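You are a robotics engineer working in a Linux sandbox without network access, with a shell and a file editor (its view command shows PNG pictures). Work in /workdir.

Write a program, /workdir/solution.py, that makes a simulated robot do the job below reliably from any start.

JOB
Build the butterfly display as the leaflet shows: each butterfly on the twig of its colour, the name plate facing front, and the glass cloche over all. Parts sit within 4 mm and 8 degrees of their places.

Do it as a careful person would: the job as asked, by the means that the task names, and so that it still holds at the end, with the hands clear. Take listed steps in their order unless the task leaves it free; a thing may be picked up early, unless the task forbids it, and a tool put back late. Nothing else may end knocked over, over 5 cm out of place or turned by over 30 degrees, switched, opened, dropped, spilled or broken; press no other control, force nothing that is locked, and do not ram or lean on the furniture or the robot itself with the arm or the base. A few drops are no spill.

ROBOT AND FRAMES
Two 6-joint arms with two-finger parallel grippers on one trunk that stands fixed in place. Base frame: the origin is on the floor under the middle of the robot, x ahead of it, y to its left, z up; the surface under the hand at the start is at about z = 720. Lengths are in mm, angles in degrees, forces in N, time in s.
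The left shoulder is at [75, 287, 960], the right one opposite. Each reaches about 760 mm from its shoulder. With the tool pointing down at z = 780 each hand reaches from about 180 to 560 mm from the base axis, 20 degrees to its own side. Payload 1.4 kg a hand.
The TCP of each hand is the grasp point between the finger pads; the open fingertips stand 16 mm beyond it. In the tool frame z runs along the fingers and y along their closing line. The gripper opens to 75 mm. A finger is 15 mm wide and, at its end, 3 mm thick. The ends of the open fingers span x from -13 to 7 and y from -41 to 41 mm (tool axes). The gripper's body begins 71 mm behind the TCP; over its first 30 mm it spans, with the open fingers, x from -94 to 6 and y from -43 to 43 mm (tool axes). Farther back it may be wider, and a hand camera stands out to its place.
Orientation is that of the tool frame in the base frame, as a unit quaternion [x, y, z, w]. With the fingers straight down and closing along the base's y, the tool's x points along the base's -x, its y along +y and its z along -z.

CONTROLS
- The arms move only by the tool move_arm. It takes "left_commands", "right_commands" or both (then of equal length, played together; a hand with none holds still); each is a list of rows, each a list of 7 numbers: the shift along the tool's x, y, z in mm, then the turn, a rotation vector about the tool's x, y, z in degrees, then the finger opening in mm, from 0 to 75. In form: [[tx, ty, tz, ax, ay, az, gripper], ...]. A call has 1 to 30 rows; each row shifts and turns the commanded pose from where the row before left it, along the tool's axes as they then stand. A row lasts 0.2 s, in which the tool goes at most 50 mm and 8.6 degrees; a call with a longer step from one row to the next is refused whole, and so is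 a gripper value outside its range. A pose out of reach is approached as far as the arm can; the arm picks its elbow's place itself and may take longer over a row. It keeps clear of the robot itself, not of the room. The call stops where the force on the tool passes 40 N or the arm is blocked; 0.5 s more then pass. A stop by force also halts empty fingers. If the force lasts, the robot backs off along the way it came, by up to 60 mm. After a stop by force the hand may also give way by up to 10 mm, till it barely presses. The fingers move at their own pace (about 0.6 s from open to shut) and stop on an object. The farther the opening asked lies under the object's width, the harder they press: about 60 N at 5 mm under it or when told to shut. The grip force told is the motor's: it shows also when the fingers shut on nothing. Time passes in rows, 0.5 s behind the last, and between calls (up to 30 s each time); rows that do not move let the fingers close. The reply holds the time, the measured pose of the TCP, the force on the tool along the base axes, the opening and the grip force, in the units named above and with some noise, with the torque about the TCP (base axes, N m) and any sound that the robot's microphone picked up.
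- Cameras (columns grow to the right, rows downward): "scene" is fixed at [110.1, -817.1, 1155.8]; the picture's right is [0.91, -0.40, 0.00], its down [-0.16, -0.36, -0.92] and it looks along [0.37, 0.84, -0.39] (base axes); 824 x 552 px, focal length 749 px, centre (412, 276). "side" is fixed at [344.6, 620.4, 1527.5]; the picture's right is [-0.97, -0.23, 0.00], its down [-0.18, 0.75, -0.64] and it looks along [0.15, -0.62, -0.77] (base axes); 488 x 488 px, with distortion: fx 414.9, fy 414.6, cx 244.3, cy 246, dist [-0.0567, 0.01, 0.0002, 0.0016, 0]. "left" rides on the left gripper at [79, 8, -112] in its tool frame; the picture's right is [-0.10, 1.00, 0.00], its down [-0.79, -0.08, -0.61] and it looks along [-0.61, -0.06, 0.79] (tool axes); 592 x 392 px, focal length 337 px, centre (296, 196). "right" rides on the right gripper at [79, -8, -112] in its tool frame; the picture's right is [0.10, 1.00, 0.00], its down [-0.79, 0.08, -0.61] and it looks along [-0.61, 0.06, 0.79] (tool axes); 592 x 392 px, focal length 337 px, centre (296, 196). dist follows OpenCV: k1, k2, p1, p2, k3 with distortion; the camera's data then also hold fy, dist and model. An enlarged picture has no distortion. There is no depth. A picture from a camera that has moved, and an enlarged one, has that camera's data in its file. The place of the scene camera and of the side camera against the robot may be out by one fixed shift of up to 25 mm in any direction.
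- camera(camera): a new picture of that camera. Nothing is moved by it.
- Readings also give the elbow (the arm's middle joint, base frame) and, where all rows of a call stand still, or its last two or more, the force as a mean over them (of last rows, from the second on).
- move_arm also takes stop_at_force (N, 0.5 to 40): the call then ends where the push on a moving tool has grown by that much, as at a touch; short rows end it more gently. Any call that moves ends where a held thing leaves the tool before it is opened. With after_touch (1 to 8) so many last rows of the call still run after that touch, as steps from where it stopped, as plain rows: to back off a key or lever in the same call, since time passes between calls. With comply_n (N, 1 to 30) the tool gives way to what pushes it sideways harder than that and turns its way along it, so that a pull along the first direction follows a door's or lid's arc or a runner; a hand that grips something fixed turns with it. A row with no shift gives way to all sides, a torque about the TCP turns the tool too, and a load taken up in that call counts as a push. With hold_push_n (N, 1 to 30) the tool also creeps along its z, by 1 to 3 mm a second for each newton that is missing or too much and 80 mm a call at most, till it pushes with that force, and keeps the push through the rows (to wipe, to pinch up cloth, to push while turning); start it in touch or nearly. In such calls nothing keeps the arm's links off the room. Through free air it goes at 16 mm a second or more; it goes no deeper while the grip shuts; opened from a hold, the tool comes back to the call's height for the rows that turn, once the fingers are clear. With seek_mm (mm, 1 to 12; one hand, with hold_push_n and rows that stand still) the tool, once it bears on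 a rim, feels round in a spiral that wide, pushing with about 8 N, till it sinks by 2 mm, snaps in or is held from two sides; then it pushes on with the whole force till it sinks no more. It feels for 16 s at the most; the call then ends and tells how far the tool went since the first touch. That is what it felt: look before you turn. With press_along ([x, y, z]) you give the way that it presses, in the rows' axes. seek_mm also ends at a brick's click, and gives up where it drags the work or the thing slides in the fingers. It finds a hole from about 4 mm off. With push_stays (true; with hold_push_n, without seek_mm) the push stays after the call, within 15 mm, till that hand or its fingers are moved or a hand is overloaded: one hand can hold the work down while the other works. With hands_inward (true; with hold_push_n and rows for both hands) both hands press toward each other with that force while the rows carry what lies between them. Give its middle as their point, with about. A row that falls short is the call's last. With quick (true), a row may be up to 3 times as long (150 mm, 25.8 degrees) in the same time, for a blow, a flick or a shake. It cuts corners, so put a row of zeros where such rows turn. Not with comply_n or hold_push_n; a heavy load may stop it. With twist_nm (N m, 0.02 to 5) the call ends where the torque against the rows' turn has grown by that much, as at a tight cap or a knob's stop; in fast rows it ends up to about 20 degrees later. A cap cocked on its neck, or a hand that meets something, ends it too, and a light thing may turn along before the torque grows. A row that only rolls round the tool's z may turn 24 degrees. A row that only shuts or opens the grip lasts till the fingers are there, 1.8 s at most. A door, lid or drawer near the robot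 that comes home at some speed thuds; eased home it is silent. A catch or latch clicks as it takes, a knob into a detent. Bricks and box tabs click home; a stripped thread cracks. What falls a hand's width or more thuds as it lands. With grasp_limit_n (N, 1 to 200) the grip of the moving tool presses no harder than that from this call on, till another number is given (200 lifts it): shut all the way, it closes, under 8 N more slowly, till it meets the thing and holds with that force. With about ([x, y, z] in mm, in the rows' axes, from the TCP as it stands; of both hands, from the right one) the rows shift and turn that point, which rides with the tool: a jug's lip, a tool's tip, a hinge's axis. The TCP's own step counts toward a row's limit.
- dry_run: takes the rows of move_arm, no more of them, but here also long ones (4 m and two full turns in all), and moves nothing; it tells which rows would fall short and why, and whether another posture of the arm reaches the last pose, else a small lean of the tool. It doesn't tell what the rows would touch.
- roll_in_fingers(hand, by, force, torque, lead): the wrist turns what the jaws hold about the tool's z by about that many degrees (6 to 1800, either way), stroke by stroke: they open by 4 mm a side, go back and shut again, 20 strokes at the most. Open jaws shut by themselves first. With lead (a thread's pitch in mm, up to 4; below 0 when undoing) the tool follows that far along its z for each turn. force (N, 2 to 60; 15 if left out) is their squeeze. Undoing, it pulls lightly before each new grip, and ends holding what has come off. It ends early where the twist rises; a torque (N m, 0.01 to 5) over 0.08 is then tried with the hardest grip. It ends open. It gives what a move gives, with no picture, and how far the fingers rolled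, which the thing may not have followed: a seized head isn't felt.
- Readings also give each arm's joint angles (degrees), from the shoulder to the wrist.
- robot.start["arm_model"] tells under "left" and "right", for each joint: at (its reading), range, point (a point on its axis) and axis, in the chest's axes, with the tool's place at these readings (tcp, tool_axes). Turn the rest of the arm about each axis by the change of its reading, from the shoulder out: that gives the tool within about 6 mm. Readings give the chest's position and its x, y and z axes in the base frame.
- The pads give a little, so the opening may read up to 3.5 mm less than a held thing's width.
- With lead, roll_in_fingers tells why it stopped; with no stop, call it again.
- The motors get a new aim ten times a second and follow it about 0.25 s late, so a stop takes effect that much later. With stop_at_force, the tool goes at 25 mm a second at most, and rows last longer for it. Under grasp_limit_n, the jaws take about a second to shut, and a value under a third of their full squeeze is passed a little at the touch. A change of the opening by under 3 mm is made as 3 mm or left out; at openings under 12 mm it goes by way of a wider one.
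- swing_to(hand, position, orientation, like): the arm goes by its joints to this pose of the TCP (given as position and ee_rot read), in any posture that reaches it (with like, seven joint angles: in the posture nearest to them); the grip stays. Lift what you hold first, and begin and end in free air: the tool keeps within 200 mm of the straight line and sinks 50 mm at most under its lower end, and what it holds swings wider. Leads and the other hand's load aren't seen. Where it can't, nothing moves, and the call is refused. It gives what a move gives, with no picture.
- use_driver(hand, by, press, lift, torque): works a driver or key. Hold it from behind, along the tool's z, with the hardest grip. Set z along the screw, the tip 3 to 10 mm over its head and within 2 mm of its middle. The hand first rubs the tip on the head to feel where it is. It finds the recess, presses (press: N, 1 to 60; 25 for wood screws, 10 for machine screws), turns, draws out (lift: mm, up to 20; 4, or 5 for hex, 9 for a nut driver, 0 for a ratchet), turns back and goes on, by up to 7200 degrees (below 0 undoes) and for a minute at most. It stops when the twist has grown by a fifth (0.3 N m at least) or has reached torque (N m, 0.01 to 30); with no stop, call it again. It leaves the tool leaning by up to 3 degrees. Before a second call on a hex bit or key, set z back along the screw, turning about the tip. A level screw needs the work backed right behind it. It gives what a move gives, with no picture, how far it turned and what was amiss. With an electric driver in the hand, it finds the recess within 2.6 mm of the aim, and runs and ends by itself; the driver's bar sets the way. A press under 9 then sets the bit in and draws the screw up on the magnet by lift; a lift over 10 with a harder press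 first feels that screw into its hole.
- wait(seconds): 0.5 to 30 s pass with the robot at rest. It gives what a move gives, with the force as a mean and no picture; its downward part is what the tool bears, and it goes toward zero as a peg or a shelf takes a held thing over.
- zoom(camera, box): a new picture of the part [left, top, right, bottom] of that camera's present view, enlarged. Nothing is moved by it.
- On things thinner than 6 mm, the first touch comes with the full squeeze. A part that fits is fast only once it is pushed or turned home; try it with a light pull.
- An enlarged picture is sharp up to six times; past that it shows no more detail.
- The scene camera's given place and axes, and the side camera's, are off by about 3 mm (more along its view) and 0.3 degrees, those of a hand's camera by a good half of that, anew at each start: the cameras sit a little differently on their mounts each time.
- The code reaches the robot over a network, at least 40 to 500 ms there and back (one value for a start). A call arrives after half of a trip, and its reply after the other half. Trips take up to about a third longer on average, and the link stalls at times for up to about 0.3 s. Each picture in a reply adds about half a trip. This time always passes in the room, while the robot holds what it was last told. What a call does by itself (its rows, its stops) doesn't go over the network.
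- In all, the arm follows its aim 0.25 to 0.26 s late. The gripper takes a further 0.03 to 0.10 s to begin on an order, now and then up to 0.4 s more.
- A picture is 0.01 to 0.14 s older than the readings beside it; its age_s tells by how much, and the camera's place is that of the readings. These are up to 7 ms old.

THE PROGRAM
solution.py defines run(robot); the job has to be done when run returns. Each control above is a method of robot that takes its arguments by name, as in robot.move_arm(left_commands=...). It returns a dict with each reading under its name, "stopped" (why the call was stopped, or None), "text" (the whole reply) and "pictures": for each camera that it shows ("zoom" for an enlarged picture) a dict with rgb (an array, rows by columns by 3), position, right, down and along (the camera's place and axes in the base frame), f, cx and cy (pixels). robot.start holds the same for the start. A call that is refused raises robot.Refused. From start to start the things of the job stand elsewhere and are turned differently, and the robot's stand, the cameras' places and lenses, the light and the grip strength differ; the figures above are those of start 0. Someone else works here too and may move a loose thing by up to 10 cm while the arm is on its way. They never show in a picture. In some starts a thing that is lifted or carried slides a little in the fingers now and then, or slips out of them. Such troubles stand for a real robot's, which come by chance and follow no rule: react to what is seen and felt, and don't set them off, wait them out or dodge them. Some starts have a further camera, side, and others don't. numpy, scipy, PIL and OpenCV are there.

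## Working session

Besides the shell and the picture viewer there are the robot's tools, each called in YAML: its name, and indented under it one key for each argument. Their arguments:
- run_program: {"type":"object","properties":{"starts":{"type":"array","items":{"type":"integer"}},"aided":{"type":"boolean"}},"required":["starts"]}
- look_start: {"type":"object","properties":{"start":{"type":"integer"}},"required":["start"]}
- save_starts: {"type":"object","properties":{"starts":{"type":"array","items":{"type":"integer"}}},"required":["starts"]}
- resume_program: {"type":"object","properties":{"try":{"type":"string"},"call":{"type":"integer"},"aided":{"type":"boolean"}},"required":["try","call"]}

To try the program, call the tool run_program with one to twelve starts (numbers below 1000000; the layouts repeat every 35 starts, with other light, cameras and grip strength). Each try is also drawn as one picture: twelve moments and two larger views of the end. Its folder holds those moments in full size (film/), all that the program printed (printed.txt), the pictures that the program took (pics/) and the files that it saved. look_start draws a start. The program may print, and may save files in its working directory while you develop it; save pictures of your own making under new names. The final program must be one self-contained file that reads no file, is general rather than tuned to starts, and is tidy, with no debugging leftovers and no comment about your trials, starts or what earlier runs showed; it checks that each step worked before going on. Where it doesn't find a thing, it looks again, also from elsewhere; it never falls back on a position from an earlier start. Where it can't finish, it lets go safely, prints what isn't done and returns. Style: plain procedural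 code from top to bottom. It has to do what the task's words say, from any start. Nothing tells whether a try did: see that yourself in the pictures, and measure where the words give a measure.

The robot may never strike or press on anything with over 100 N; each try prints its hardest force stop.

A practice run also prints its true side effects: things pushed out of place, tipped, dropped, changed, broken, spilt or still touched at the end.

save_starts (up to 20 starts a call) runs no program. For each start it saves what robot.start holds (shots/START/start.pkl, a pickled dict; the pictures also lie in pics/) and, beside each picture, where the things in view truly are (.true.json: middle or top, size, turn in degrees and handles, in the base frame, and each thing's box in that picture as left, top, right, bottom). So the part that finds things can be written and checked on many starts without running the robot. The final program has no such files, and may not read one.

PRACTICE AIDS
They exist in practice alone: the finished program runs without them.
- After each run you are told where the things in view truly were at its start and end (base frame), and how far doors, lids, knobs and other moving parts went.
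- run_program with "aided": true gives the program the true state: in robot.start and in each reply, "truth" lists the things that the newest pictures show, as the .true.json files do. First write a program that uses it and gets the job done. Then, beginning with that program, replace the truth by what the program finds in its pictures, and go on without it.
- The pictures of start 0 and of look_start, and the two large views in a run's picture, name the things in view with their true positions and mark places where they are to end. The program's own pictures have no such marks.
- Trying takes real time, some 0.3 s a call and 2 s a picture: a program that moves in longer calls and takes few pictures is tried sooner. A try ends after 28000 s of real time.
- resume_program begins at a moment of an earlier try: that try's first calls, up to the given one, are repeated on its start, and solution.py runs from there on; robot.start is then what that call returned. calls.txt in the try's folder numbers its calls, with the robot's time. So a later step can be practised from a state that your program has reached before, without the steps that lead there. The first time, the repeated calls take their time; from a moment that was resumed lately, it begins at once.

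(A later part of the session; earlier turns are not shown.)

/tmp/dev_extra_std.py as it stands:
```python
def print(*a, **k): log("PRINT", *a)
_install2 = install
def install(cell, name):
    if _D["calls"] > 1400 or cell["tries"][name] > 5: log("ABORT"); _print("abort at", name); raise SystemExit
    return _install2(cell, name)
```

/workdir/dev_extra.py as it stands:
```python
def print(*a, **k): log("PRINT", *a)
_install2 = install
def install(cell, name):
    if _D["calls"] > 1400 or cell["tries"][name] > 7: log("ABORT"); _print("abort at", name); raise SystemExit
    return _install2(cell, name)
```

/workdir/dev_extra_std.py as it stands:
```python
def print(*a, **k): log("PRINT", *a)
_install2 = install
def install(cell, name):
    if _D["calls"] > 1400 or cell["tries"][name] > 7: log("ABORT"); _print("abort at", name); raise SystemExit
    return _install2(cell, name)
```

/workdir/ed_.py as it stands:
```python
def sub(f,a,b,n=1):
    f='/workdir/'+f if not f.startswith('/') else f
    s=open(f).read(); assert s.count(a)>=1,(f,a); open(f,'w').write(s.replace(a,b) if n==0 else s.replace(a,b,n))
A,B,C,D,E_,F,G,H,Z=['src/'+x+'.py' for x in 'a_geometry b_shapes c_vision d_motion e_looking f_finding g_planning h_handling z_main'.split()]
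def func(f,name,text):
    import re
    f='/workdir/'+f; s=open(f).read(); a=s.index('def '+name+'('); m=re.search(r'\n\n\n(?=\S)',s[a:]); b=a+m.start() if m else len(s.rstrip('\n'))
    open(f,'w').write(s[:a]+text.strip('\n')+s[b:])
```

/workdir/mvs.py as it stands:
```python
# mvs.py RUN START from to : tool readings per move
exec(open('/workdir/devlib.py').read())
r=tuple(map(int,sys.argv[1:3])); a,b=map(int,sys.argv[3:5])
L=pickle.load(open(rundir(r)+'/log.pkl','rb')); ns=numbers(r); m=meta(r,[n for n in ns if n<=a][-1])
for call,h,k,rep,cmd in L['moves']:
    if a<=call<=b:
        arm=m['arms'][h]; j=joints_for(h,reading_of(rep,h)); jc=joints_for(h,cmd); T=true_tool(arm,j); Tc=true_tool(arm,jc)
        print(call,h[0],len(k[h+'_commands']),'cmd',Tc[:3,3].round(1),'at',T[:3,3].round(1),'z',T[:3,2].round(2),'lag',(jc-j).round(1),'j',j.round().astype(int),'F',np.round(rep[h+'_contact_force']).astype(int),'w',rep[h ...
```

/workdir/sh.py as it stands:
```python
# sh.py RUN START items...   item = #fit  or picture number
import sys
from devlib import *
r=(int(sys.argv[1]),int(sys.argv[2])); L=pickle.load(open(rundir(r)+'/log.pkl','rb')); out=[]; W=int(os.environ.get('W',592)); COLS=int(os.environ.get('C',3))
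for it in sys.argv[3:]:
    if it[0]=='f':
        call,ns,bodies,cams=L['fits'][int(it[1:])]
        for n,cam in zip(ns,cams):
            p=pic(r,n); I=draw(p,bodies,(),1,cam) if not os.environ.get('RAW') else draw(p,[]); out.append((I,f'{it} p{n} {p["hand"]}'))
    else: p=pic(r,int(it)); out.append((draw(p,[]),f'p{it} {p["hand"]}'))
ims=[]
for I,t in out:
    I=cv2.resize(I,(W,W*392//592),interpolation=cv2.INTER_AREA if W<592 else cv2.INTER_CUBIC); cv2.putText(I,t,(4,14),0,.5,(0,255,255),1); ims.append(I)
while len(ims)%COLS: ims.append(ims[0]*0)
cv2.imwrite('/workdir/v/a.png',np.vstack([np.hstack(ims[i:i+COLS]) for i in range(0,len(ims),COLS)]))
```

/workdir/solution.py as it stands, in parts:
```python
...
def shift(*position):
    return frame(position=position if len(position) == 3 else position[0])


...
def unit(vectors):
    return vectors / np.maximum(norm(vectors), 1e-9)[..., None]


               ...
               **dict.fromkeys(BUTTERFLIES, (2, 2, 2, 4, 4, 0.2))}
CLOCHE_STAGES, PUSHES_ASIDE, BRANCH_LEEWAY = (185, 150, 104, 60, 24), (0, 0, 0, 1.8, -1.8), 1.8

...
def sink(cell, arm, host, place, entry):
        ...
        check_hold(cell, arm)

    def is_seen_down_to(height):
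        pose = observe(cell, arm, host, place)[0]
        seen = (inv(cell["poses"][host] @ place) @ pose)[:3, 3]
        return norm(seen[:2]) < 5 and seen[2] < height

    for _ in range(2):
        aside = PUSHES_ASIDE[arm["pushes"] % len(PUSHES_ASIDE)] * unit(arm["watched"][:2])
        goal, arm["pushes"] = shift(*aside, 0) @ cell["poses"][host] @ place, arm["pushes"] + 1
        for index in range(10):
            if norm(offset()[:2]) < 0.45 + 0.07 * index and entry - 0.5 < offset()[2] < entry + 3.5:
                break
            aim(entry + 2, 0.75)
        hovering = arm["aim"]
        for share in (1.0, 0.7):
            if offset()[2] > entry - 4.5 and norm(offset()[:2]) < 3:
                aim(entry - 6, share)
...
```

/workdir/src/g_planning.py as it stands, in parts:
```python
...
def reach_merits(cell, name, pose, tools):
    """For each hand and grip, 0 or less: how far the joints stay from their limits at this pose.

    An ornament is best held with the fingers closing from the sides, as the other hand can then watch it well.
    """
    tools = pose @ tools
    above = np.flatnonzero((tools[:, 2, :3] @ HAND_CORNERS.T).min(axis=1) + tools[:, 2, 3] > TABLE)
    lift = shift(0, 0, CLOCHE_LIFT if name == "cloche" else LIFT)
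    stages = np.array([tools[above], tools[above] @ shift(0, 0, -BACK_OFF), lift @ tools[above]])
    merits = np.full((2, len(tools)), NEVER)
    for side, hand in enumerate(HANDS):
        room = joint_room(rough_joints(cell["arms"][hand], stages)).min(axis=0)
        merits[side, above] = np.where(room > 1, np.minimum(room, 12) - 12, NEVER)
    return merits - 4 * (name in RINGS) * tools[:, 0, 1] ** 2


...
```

```bash
cd /workdir && cat > e1.py <<'E'
from ed_ import *
sub(H,'''* unit(arm["watched"][:2])
        goal, arm["pushes"] = shift(*aside, 0) @''','''* arm["watched"]
        goal, arm["pushes"] = shift(aside) @''')
sub(H,"(0, 0, 0, 1.8, -1.8)","(0, 0, 0, 2.6, -2.6)")
E
python3 e1.py; python3 build.py resume 50 357 77 until=snail; sed -i 's/merits - 4 \* (name in RINGS)/merits - 0 * (name in RINGS)/' solution.py; grep -c "merits - 0 \*" solution.py
```

```text
2543 lines
1
```

resume_program:
  try: "050_start357"
  call: 77

```text
start 357: the program ran to its end; ended at 207 s after 50 calls; force stops 0; side effects: none; picture: runs/054_start357/film.png
truly, at the start (base frame, mm): round cloche base middle [419.0, -159.0, 747.0], turned -90.0 degrees; lower branch middle [350.0, 31.0, 765.0], turned -90.0 degrees; blue butterfly middle [400.0, -419.0, 763.0], turned -90.0 degrees; orange butterfly middle [476.0, -449.0, 763.0], turned -90.0 degrees; white butterfly middle [326.0, -464.0, 763.0], turned -90.0 degrees; green butterfly middle [475.0, -299.0, 763.0], turned -90.0 degrees; upper branch middle [439.0, 47.0, 764.0], turned 122.0 degrees; yellow butterfly middle [326.0, -539.0, 763.0], turned -90.0 degrees; red butterfly middle [475.0, -374.0, 763.0], turned -90.0 degrees; pink butterfly middle [325.0, -389.0, 763.0], turned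 -90.0 degrees; teal butterfly middle [401.0, -494.0, 763.0], turned -90.0 degrees; purple butterfly middle [400.0, -344.0, 763.0], turned -90.0 degrees; snail shell middle [342.0, 322.0, 735.0], turned -71.0 degrees; toadstool middle [280.0, 246.0, 750.0], turned -147.0 degrees; fir cone middle [275.0, 128.0, 751.0], turned -44.0 degrees; butterfly name plate middle [279.0, -159.0, 748.0], turned -90.0 degrees
truly, at the end (base frame, mm): round cloche base middle [419.0, -159.0, 747.0], turned -90.0 degrees; lower branch middle [350.0, 31.0, 765.0], turned -90.0 degrees; blue butterfly middle [400.0, -419.0, 763.0], turned -90.0 degrees; orange butterfly middle [476.0, -449.0, 763.0], turned -90.0 degrees; white butterfly middle [326.0, -464.0, 763.0], turned -90.0 degrees; green butterfly middle [475.0, -299.0, 763.0], turned -90.0 degrees; upper branch middle [439.0, 47.0, 764.0], turned 122.0 degrees; yellow butterfly middle [326.0, -539.0, 763.0], turned -90.0 degrees; red butterfly middle [475.0, -374.0, 763.0], turned -90.0 degrees; pink butterfly middle [325.0, -389.0, 763.0], turned -90.0 degrees; teal butterfly middle [401.0, -494.0, 763.0], turned -90.0 degrees; purple butterfly middle [400.0, -344.0, 763.0], turned -90.0 degrees; snail shell middle [342.0, 322.0, 735.0], turned -71.0 degrees; toadstool middle [280.0, 246.0, 750.0], turned -147.0 degrees; fir cone middle [386.0, -202.0, 779.0], turned 143.0 degrees; butterfly name plate middle [279.0, -159.0, 748.0], turned -90.0 degrees
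abort at snail
```

```bash
cd /workdir && export OMP_NUM_THREADS=1; grep -hE "fir cone|take |!|PRINT|sink" runs/054_start357/log.txt | grep -v "match #\|TROUBLE" | cut -c1-120; python3 mvs.py 54 357 110 209 | awk '{print}' | grep -E "cmd \[[^]]* (1[0-9]|2[0-9])\.[0-9 ]\]" | cut -c1-56,138-175
```

```text
[77 0s] ===== fir cone
[83 138s] is_seated fir cone False [-109.7  330.8  -26.2    0.    -0.   174. ] (0.0s)
[87 144s] plan fir cone merit 1 right [ 0 -1 20] y-80 p10  (0.2s)
[92 156s] is_seated fir cone False [-107.5  331.   -26.3    0.1   -0.1  174. ] (0.0s)
[98 166s] take width 19.4 (18.2s)
[122 201s] sink [-0.3  0.   0.4] (20.8s)
[127 206s] is_seated fir cone True [ 0.4 -0.  -0.   0.5 -0.9 -0. ] (0.0s)
[127 206s] PRINT calls 127 robot time 206 real 88 cpu 5 rss 368
116 r 4 cmd [-34.8 -43.   26.4] at [-35.  -42.6  29.3] z92] F [-1  1  0] w 19.2 
117 r 3 cmd [-34.5 -43.4  25.2] at [-34.7 -43.   28.5] z92] F [-1  0  1] w 19.2 
120 r 3 cmd [-34.4 -43.6  21.9] at [-35.  -42.7  25.3] z92] F [0 0 3] w 19.2 
123 r 2 cmd [-34.4 -43.6  21.9] at [-35.3 -43.9  23.8] z92] F [-1  0  1] w 31.2 
```

```bash
cd /workdir && cp dev_extra.py dev_extra_std.py && cat >> dev_extra.py <<'E'
_observe = observe
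_BIAS = {"fir": 3, "snail": -3, "toadstool": 3, "lower": -3, "blue": 2.2, "white": -2.2}
def observe(cell, arm, host, place):
    pose, drift = _observe(cell, arm, host, place)
    return shift(_BIAS.get(arm["holds"].split()[0], 0) * arm["watched"]) @ pose, drift
E
python3 build.py resume 50 357 77 until=green; cp dev_extra.py dev_extra_bias.py; cp dev_extra_std.py dev_extra.py
```

```text
2548 lines
```

resume_program:
  try: "050_start357"
  call: 77

```text
start 357: the program ran to its end; ended at 1144 s after 651 calls; force stops 0; side effects: none; picture: runs/055_start357/film.png
truly, at the start (base frame, mm): round cloche base middle [419.0, -159.0, 747.0], turned -90.0 degrees; lower branch middle [350.0, 31.0, 765.0], turned -90.0 degrees; blue butterfly middle [400.0, -419.0, 763.0], turned -90.0 degrees; orange butterfly middle [476.0, -449.0, 763.0], turned -90.0 degrees; white butterfly middle [326.0, -464.0, 763.0], turned -90.0 degrees; green butterfly middle [475.0, -299.0, 763.0], turned -90.0 degrees; upper branch middle [439.0, 47.0, 764.0], turned 122.0 degrees; yellow butterfly middle [326.0, -539.0, 763.0], turned -90.0 degrees; red butterfly middle [475.0, -374.0, 763.0], turned -90.0 degrees; pink butterfly middle [325.0, -389.0, 763.0], turned -90.0 degrees; teal butterfly middle [401.0, -494.0, 763.0], turned -90.0 degrees; purple butterfly middle [400.0, -344.0, 763.0], turned -90.0 degrees; snail shell middle [342.0, 322.0, 735.0], turned -71.0 degrees; toadstool middle [280.0, 246.0, 750.0], turned -147.0 degrees; fir cone middle [275.0, 128.0, 751.0], turned -44.0 degrees; butterfly name plate middle [279.0, -159.0, 748.0], turned -90.0 degrees
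truly, at the end (base frame, mm): round cloche base middle [419.0, -159.0, 747.0], turned -90.0 degrees; lower branch middle [350.0, 30.0, 765.0], turned -91.0 degrees; blue butterfly middle [401.0, -419.0, 763.0], turned -90.0 degrees; orange butterfly middle [476.0, -449.0, 763.0], turned -90.0 degrees; white butterfly middle [326.0, -464.0, 763.0], turned -90.0 degrees; green butterfly middle [475.0, -299.0, 763.0], turned -90.0 degrees; upper branch middle [439.0, 47.0, 764.0], turned 122.0 degrees; yellow butterfly middle [326.0, -539.0, 763.0], turned -90.0 degrees; red butterfly middle [475.0, -374.0, 763.0], turned -90.0 degrees; pink butterfly middle [325.0, -389.0, 763.0], turned -90.0 degrees; teal butterfly middle [401.0, -494.0, 763.0], turned -90.0 degrees; purple butterfly middle [400.0, -344.0, 763.0], turned -90.0 degrees; snail shell middle [385.0, -159.0, 773.0], turned -48.0 degrees; toadstool middle [385.0, -116.0, 778.0], turned 140.0 degrees; fir cone middle [535.0, -574.0, 741.0], turned -80.0 degrees; butterfly name plate middle [360.0, -159.0, 771.0], turned -90.0 degrees
abort at fir cone
```

```bash
cd /workdir && export OMP_NUM_THREADS=1; grep -hE "=====|!|PRINT|sink|True|STOP" runs/055_start357/log.txt | grep -v "match #\|TROUBLE" | cut -c1-110
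```

```text
[77 0s] ===== fir cone
[107 181s] PRINT fir cone: it does not sit in the fingers as expected; trying again
[113 189s] PRINT fir cone: it does not sit in the fingers as expected; trying again
[136 221s] PRINT fir cone: it does not go in; trying again
[143 229s] PRINT fir cone: it does not sit in the fingers as expected; trying again
[152 240s] PRINT fir cone: it does not sit in the fingers as expected; trying again
[154 245s] plan fir cone merit -15 right [ 0  4 21] y-171 p-1 STOP [-150. -125.  -36.   -0.   -0.  170.] (1.5s
[161 258s] ===== fir cone
[169 279s] plan fir cone merit -40 right [ 3 -1 23] y-10 p90 STOP [  38. -408.  -26.  108.   28. -104.] (5.4s)
[186 319s] ===== fir cone
[224 379s] PRINT fir cone: it does not sit in the fingers as expected; trying again
[250 417s] PRINT fir cone: it does not go in; trying again
[273 443s] PRINT fir cone: it does not sit in the fingers as expected; trying again
[298 475s] PRINT fir cone: it does not sit in the fingers as expected; trying again
[308 487s] PRINT fir cone: it does not sit in the fingers as expected; trying again
[310 492s] plan fir cone merit -43 right [ 2 -3 20] y-9 p57 STOP [  21. -420.  -36.   -0.    0.   40.] (2.3s)
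[318 512s] ===== snail
[367 591s] sink [-1.2  2.2 -0.5] (30.2s)
[372 598s] is_seated snail True [  0.    0.4   0.5   2.3  -0.4 -51.5] (0.0s)
[372 598s] ===== toadstool
[419 670s] sink [ 0.3 -2.3  0.6] (25.3s)
[424 676s] is_seated toadstool True [ 0.1  0.7  0.1  0.6 -0.4 21.6] (0.0s)
[424 676s] ===== name plate
[453 723s] sink [ 0.4 -0.3  0.3] (8.3s)
[458 729s] is_seated name plate True [ 0.6 -0.9 -0.6  0.3 -0.7  0.4] (0.0s)
[458 729s] ===== fir cone
[487 775s] PRINT fir cone: it does not sit in the fingers as expected; trying again
[523 823s] PRINT fir cone: it does not go in; trying again
[535 844s] PRINT fir cone: it has turned in the fingers; trying again
[563 886s] PRINT fir cone: it does not go in; trying again
[593 925s] PRINT fir cone: it does not go in; trying again
[595 929s] plan fir cone merit -17 right [ 5 -5 14] y1 p1 STOP [  21. -420.  -36.   -1.   -2.   -1.] (1.7s)
[602 945s] ===== fir cone
[608 953s] plan fir cone merit -53 right [ 2  0 18] y10 p105 STOP [  37. -406.  -26.  104.   38. -104.] (4.1s)
[626 991s] ===== fir cone
[679 1069s] PRINT fir cone: it does not go in; trying again
[711 1113s] PRINT fir cone: it does not go in; trying again
[721 1127s] PRINT fir cone: the right hand met something; trying again
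[728 1144s] PRINT calls 728 robot time 1144 real 1204 cpu 73 rss 396
```

```bash
cd /workdir && export OMP_NUM_THREADS=1; grep -hE "^\[(9[5-9]|1[0-4][0-9]|15[0-2]) " runs/055_start357/log.txt | grep -E "fit_held|plan" | cut -c1-110; sed -n '/^def outline/,$p' src/c_vision.py | sed -n '1,135p'; grep -n -A8 "^def fir_cone\|\"fir cone\":" src/b_shapes.py | head -30
```

```text
[107 181s] fit_held #5 s0.48 d[ 0.1  0.1 -2.4 -0.4 -0.6  0.4] (0.3s)
[108 184s] plan fir cone merit 1 right [ 1  0 20] y-170 p-0  (0.2s)
[113 189s] fit_held #7 s0.47 d[-0.2 -0.4 -1.9 -1.1  1.  -0.1] (0.3s)
[114 192s] plan fir cone merit 1 right [ 1  0 20] y-170 p-0  (0.2s)
[119 197s] fit_held #9 s0.48 d[ 0.2 -0.3 -2.4 -0.9 -0.3 -0.1] (0.3s)
[122 200s] fit_held #11 s0.52 d[-0.9  1.  -0.2 -3.7 -0.3 -0. ] (0.3s)
[127 206s] fit_held #13 s0.52 d[ 0.2  2.1 -0.2 -0.9 -0.   0.4] (0.3s)
[138 224s] plan fir cone merit 1 right [-1  3 21] y-170 p-0  (0.2s)
[143 229s] fit_held #15 s0.48 d[-3.8  1.4 -0.3 -2.4  3.5  0. ] (0.3s)
[144 232s] plan fir cone merit 1 right [-1  3 21] y-170 p-0  (0.2s)
[149 238s] fit_held #17 s0.58 d[-2.5  1.9 -1.2 -1.   0.3  0.4] (0.3s)
[152 240s] fit_held #19 s0.50 d[-1.5  3.4  0.1  1.4  0.7  0.3] (0.3s)
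def outline(picture, name, pose, blockers):
    """The visible silhouette samples of a shape's pieces: place, tangent, outward, piece."""
    model, eye = SHAPES[name], picture["pose"][:3, 3]
    edges, owners = model["edges"], model["edges_owner"]
    view = apply(inv(pose), eye) - edges[:, :3]
    first, second = np.sum(edges[:, 6:9] * view, axis=1), np.sum(edges[:, 9:] * view, axis=1)
    edge_on = (model["colours"][owners] == "wing") & (np.abs(unit(view)[:, 0]) < 0.035)
    keep = np.flatnonzero((first * second < 0) & np.isfinite(model["rough"][owners]) & ~edge_on)
    keep = keep[inside(picture, project(picture, apply(pose, edges[keep, :3])))]
    keep = keep[~unseen(picture, apply(pose, edges[keep, :3]), placed_pieces(name, pose) + blockers)]
    outward = edges[keep, 6:9] * np.abs(second[keep, None]) + edges[keep, 9:] * np.abs(first[keep, None])
    return edges[keep, :3], edges[keep, 3:6], unit(outward), owners[keep]


def find_edges(picture, points, tangents, outward, colours, reach):
    """Searches across each silhouette sample, reach mm each way, for the edge in the picture.

    Gives the normals of the planes through the eye and those edges, and their strengths.
    """
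    eye, pixels = picture["pose"][:3, 3], project(picture, points)
    across = np.cross(tangents, points - eye)
    across = unit(across * np.sign(np.sum(across * outward, axis=1))[:, None])
    normals = unit(project(picture, points + 0.05 * across) - pixels)
    spans = np.clip(reach * picture["f"] / norm(points - eye), 2, 40)[:, None]
    steps = np.arange(-int(spans.max()) - 4, int(spans.max()) + 5)
    line = pixels[:, None] + steps[:, None] * normals[:, None]
    profile = sample(picture["log"], line)
    change = profile[:, 4:-2] - profile[:, 2:-4]
    grey = change.mean(axis=2)
    contrast = np.hypot(grey, 1.5 * norm(change - grey[..., None]))
    strength = np.zeros_like(contrast)
    for colour in set(colours):
        rows = colours == colour
        if colour == "hole":
            contrast[rows] = np.maximum(grey[rows], 0)
            match = 1.0
        elif colour == "rim":
            contrast[rows] = likeness(picture, colour, line[rows], 1)[:, 3:-3] / 3
            match = 1.0
        elif colour == "knob":
            contrast[rows] = 2 * np.maximum(change[rows, :, 0] - change[rows, :, 1], 0)
            match = 1.0
        elif colour == "scales":
            like = likeness(picture, colour, line[rows], int(picture["scale"] / 2) + 1)
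            contrast[rows] = np.maximum(like[:, :-6] - like[:, 6:], 0) ** 2
            match = 1.0
        else:
            like = likeness(picture, colour, line[rows])
            like = np.maximum(like, 0.4 * likeness(picture, "sheen", line[rows])) if colour == "black" else like
            match = (0.2 + 0.8 * np.maximum(like[:, :-6], like[:, 1:-5])) * (1 - 0.6 * like[:, 6:])
        strength[rows] = match * contrast[rows] / (contrast[rows] + 0.15)
    before, at, after = contrast[:, :-2], contrast[:, 1:-1], contrast[:, 2:]
    strength = strength[:, 1:-1] * ((at >= before) & (at > after))
    strength *= np.abs(steps[4:-4]) <= spans
    best = np.arange(len(points)), (strength * (1 - 0.4 * (steps[4:-4] / spans) ** 2)).argmax(axis=1)
    fine = (before - after)[best] / np.minimum(2 * (before - 2 * at + after)[best], -1e-6)
    found = pixels + (steps[4:-4][best[1]] + np.clip(fine, -0.5, 0.5))[:, None] * normals
    planes = unit(np.cross(rays(picture, found), tangents))
    return planes, strength[best] * inside(picture, found)


def moved(pose, step, centre):
    """The pose shifted and turned about a centre; step holds mm and degrees, table axes."""
    rotation = turn(step[..., 3:])
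    return frame(rotation, centre - (rotation @ centre[..., None])[..., 0] + step[..., :3]) @ pose


def fit_edges(pictures, name, pose, doubt, blockers=(), reaches=NEAR, slack=(0.7, 0.12)):
    """Fits a thing's pose within its doubt, and the cameras' within their slack, to the edges seen.

    Doubt and slack are in mm and degrees. Gives the pose, the share of its outline
    that was found, the pictures with their new camera poses and the information matrix.
    """
    model, views = SHAPES[name], [dict(picture) for picture in pictures]
    prior = np.concatenate([np.repeat(each, 6 // len(each)) for each in [doubt] + [slack] * len(views)]) ** -2.0
    total = np.zeros(len(prior))
    for index, reach in enumerate(reaches):
        if index % 2 == 0:
            outlines = [outline(view, name, pose, list(blockers)) for view in views]
        found = {}
        for k, (view, (points, tangents, outward, owners)) in enumerate(zip(views, outlines), 1):
            if len(points) > 3:
                planes, strength = find_edges(view, apply(pose, points), tangents @ pose[:3, :3].T,
                                              outward @ pose[:3, :3].T, model["colours"][owners],
                                              reach + model["rough"][owners])
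                found[k] = points, planes @ view["pose"][:3, :3], strength, owners
        for _ in range(3):
            centres = [apply(pose, model["middle"])] + [view["pose"][:3, 3] for view in views]
            matrix, vector, (good, count) = np.diag(prior), prior * total, np.zeros((2, len(views)))
            for k, (points, planes, strength, owners) in found.items():
                points, planes = apply(pose, points), planes @ views[k - 1]["pose"][:3, :3].T
                misses = np.sum(planes * (points - centres[k]), axis=1)
                grain = 0.2 + model["rough"][owners] + 0.5 * norm(centres[0] - centres[k]) / views[k - 1]["f"]
                weights = strength / (1 + (misses / np.maximum(0.3 * reach, 0.6 * grain)) ** 2) / grain ** 2
                slopes = np.zeros((len(points), len(prior)))
                for mover, sign in ((0, 1), (k, -1)):
                    slopes[:, 6 * mover:6 * mover + 6] = sign * np.c_[
                        planes, np.radians(np.cross(points - centres[mover], planes))]
                matrix, vector = matrix + slopes.T * weights @ slopes, vector + slopes.T @ (weights * misses)
                good[k - 1], count[k - 1] = np.sum((strength > 0.15) & (np.abs(misses) < 1.5 * grain)), len(points)
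            steps = -np.linalg.solve(matrix, vector).reshape(-1, 6)
            total += steps.ravel()
            pose = moved(pose, steps[0], centres[0])
            for view, step, centre in zip(views, steps[1:], centres[1:]):
                view["pose"] = moved(view["pose"], step, centre)
    return dict(pose=pose, pictures=views, information=matrix, support=good.sum() / (count.sum() + 10),
                found=good, sought=count)


RANDOM = np.random.default_rng(0)
UNTELLING = (None, "hole", "pin", "twig", "wing", "knob")
FAINT = ("stem", "wood", "olive", "black")


def telling_spots(name):
    """Skin samples, about as many of each piece with a telling colour: place, normal, weight.

    An ornament also has spots round its body, which count against that colour.
    """
    model, chosen = SHAPES[name], []
    for index, piece in enumerate(model["pieces"]):
        if piece["colour"] not in UNTELLING:
            own = RANDOM.permutation(np.flatnonzero(model["skin_owner"] == index))
            chosen += list(own[:100 if index == 0 else 25 if piece["colour"] in FAINT else 50])
    spots, colours = np.c_[model["skin"][chosen], np.ones(len(chosen))], model["colours"][model["skin_owner"][chosen]]
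    halo = spots[:100 * (name in RINGS)] * (1, 1, 1, 1, 1, 1, -1)
    halo[:, :3] += 2.5 * halo[:, 3:6]
    return np.r_[spots, halo], np.r_[colours, colours[:len(halo)]]


SPOTS = {name: telling_spots(name) for name in SHAPES}
SPOTS["cloche"] = np.c_[ring(81.75, 0.5, sides=150), np.tile((0, 0, 1, 1), (150, 1))], np.full(150, "rim")


def spots_in_sight(picture, name, pose, blockers):
100:RINGS = {"fir cone": (-34, -43), "toadstool": (-34, 43), "snail": (-34, 0)}
101-SLOT_X, TRUNK_X = -59.55, 4.0
102-
103-
104-def branch_shape(trunk, sleeves):
105-    pieces = trunk + [prism(key_outline(6.5), (0, 12.5), "wood")]
106-    for colour, (radius, angle, top) in sleeves.items():
107-        at = polar(radius, angle)
108-        pieces += [lathe([(6.1, top - 12), (6.1, top)], colour, at),
--
176:    "fir cone": ornament_shape([lathe([(4, 9.3), (8.2, 12.3), (10.3, 17), (10.7, 22), (9.9, 28), (6.9, 36.5),
177-                                       (2.6, 43)], "scales", rough=1.0)]),
178-    "toadstool": ornament_shape([lathe([(12.5, 30), (12.3, 33), (9.8, 37), (5, 40), (1, 41)], "red"),
179-                                 lathe([(6.8, 8), (5.4, 30.5)], "stem")]),
180-    "snail": ornament_shape([whorl(120, 400), whorl(0, 160), whorl(360, 770), whorl(720, 1500),
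181-                             lathe([(6, 8), (6, 12)], "olive")], ring(11, 12), ring(11, 31)),
182-    "name plate": shape([box((-2.5, 2.5), (-28, 28), (0, 29), "black"),
183-                         box((-2.53, -2.47), (-25, 25), (10, 27), "gold")]),
184-    "lower branch": branch_shape([lathe([(14.3, 12), (13.8, 38), (12.8, 64)], "bark", spacing=3, rough=0.3),
```

```bash
cd /workdir && wc -l src/*
```

```text
   229 src/a_geometry.py
   233 src/b_shapes.py
   345 src/c_vision.py
   298 src/d_motion.py
   169 src/e_looking.py
   371 src/f_finding.py
   250 src/g_planning.py
   453 src/h_handling.py
    81 src/z_main.py
  2429 total
```

```bash
cd /workdir && export OMP_NUM_THREADS=1 && W=400 C=4 python3 sh.py 55 357 f5 f7 f9 f15 | tail -20
```

```text
(no output)
```

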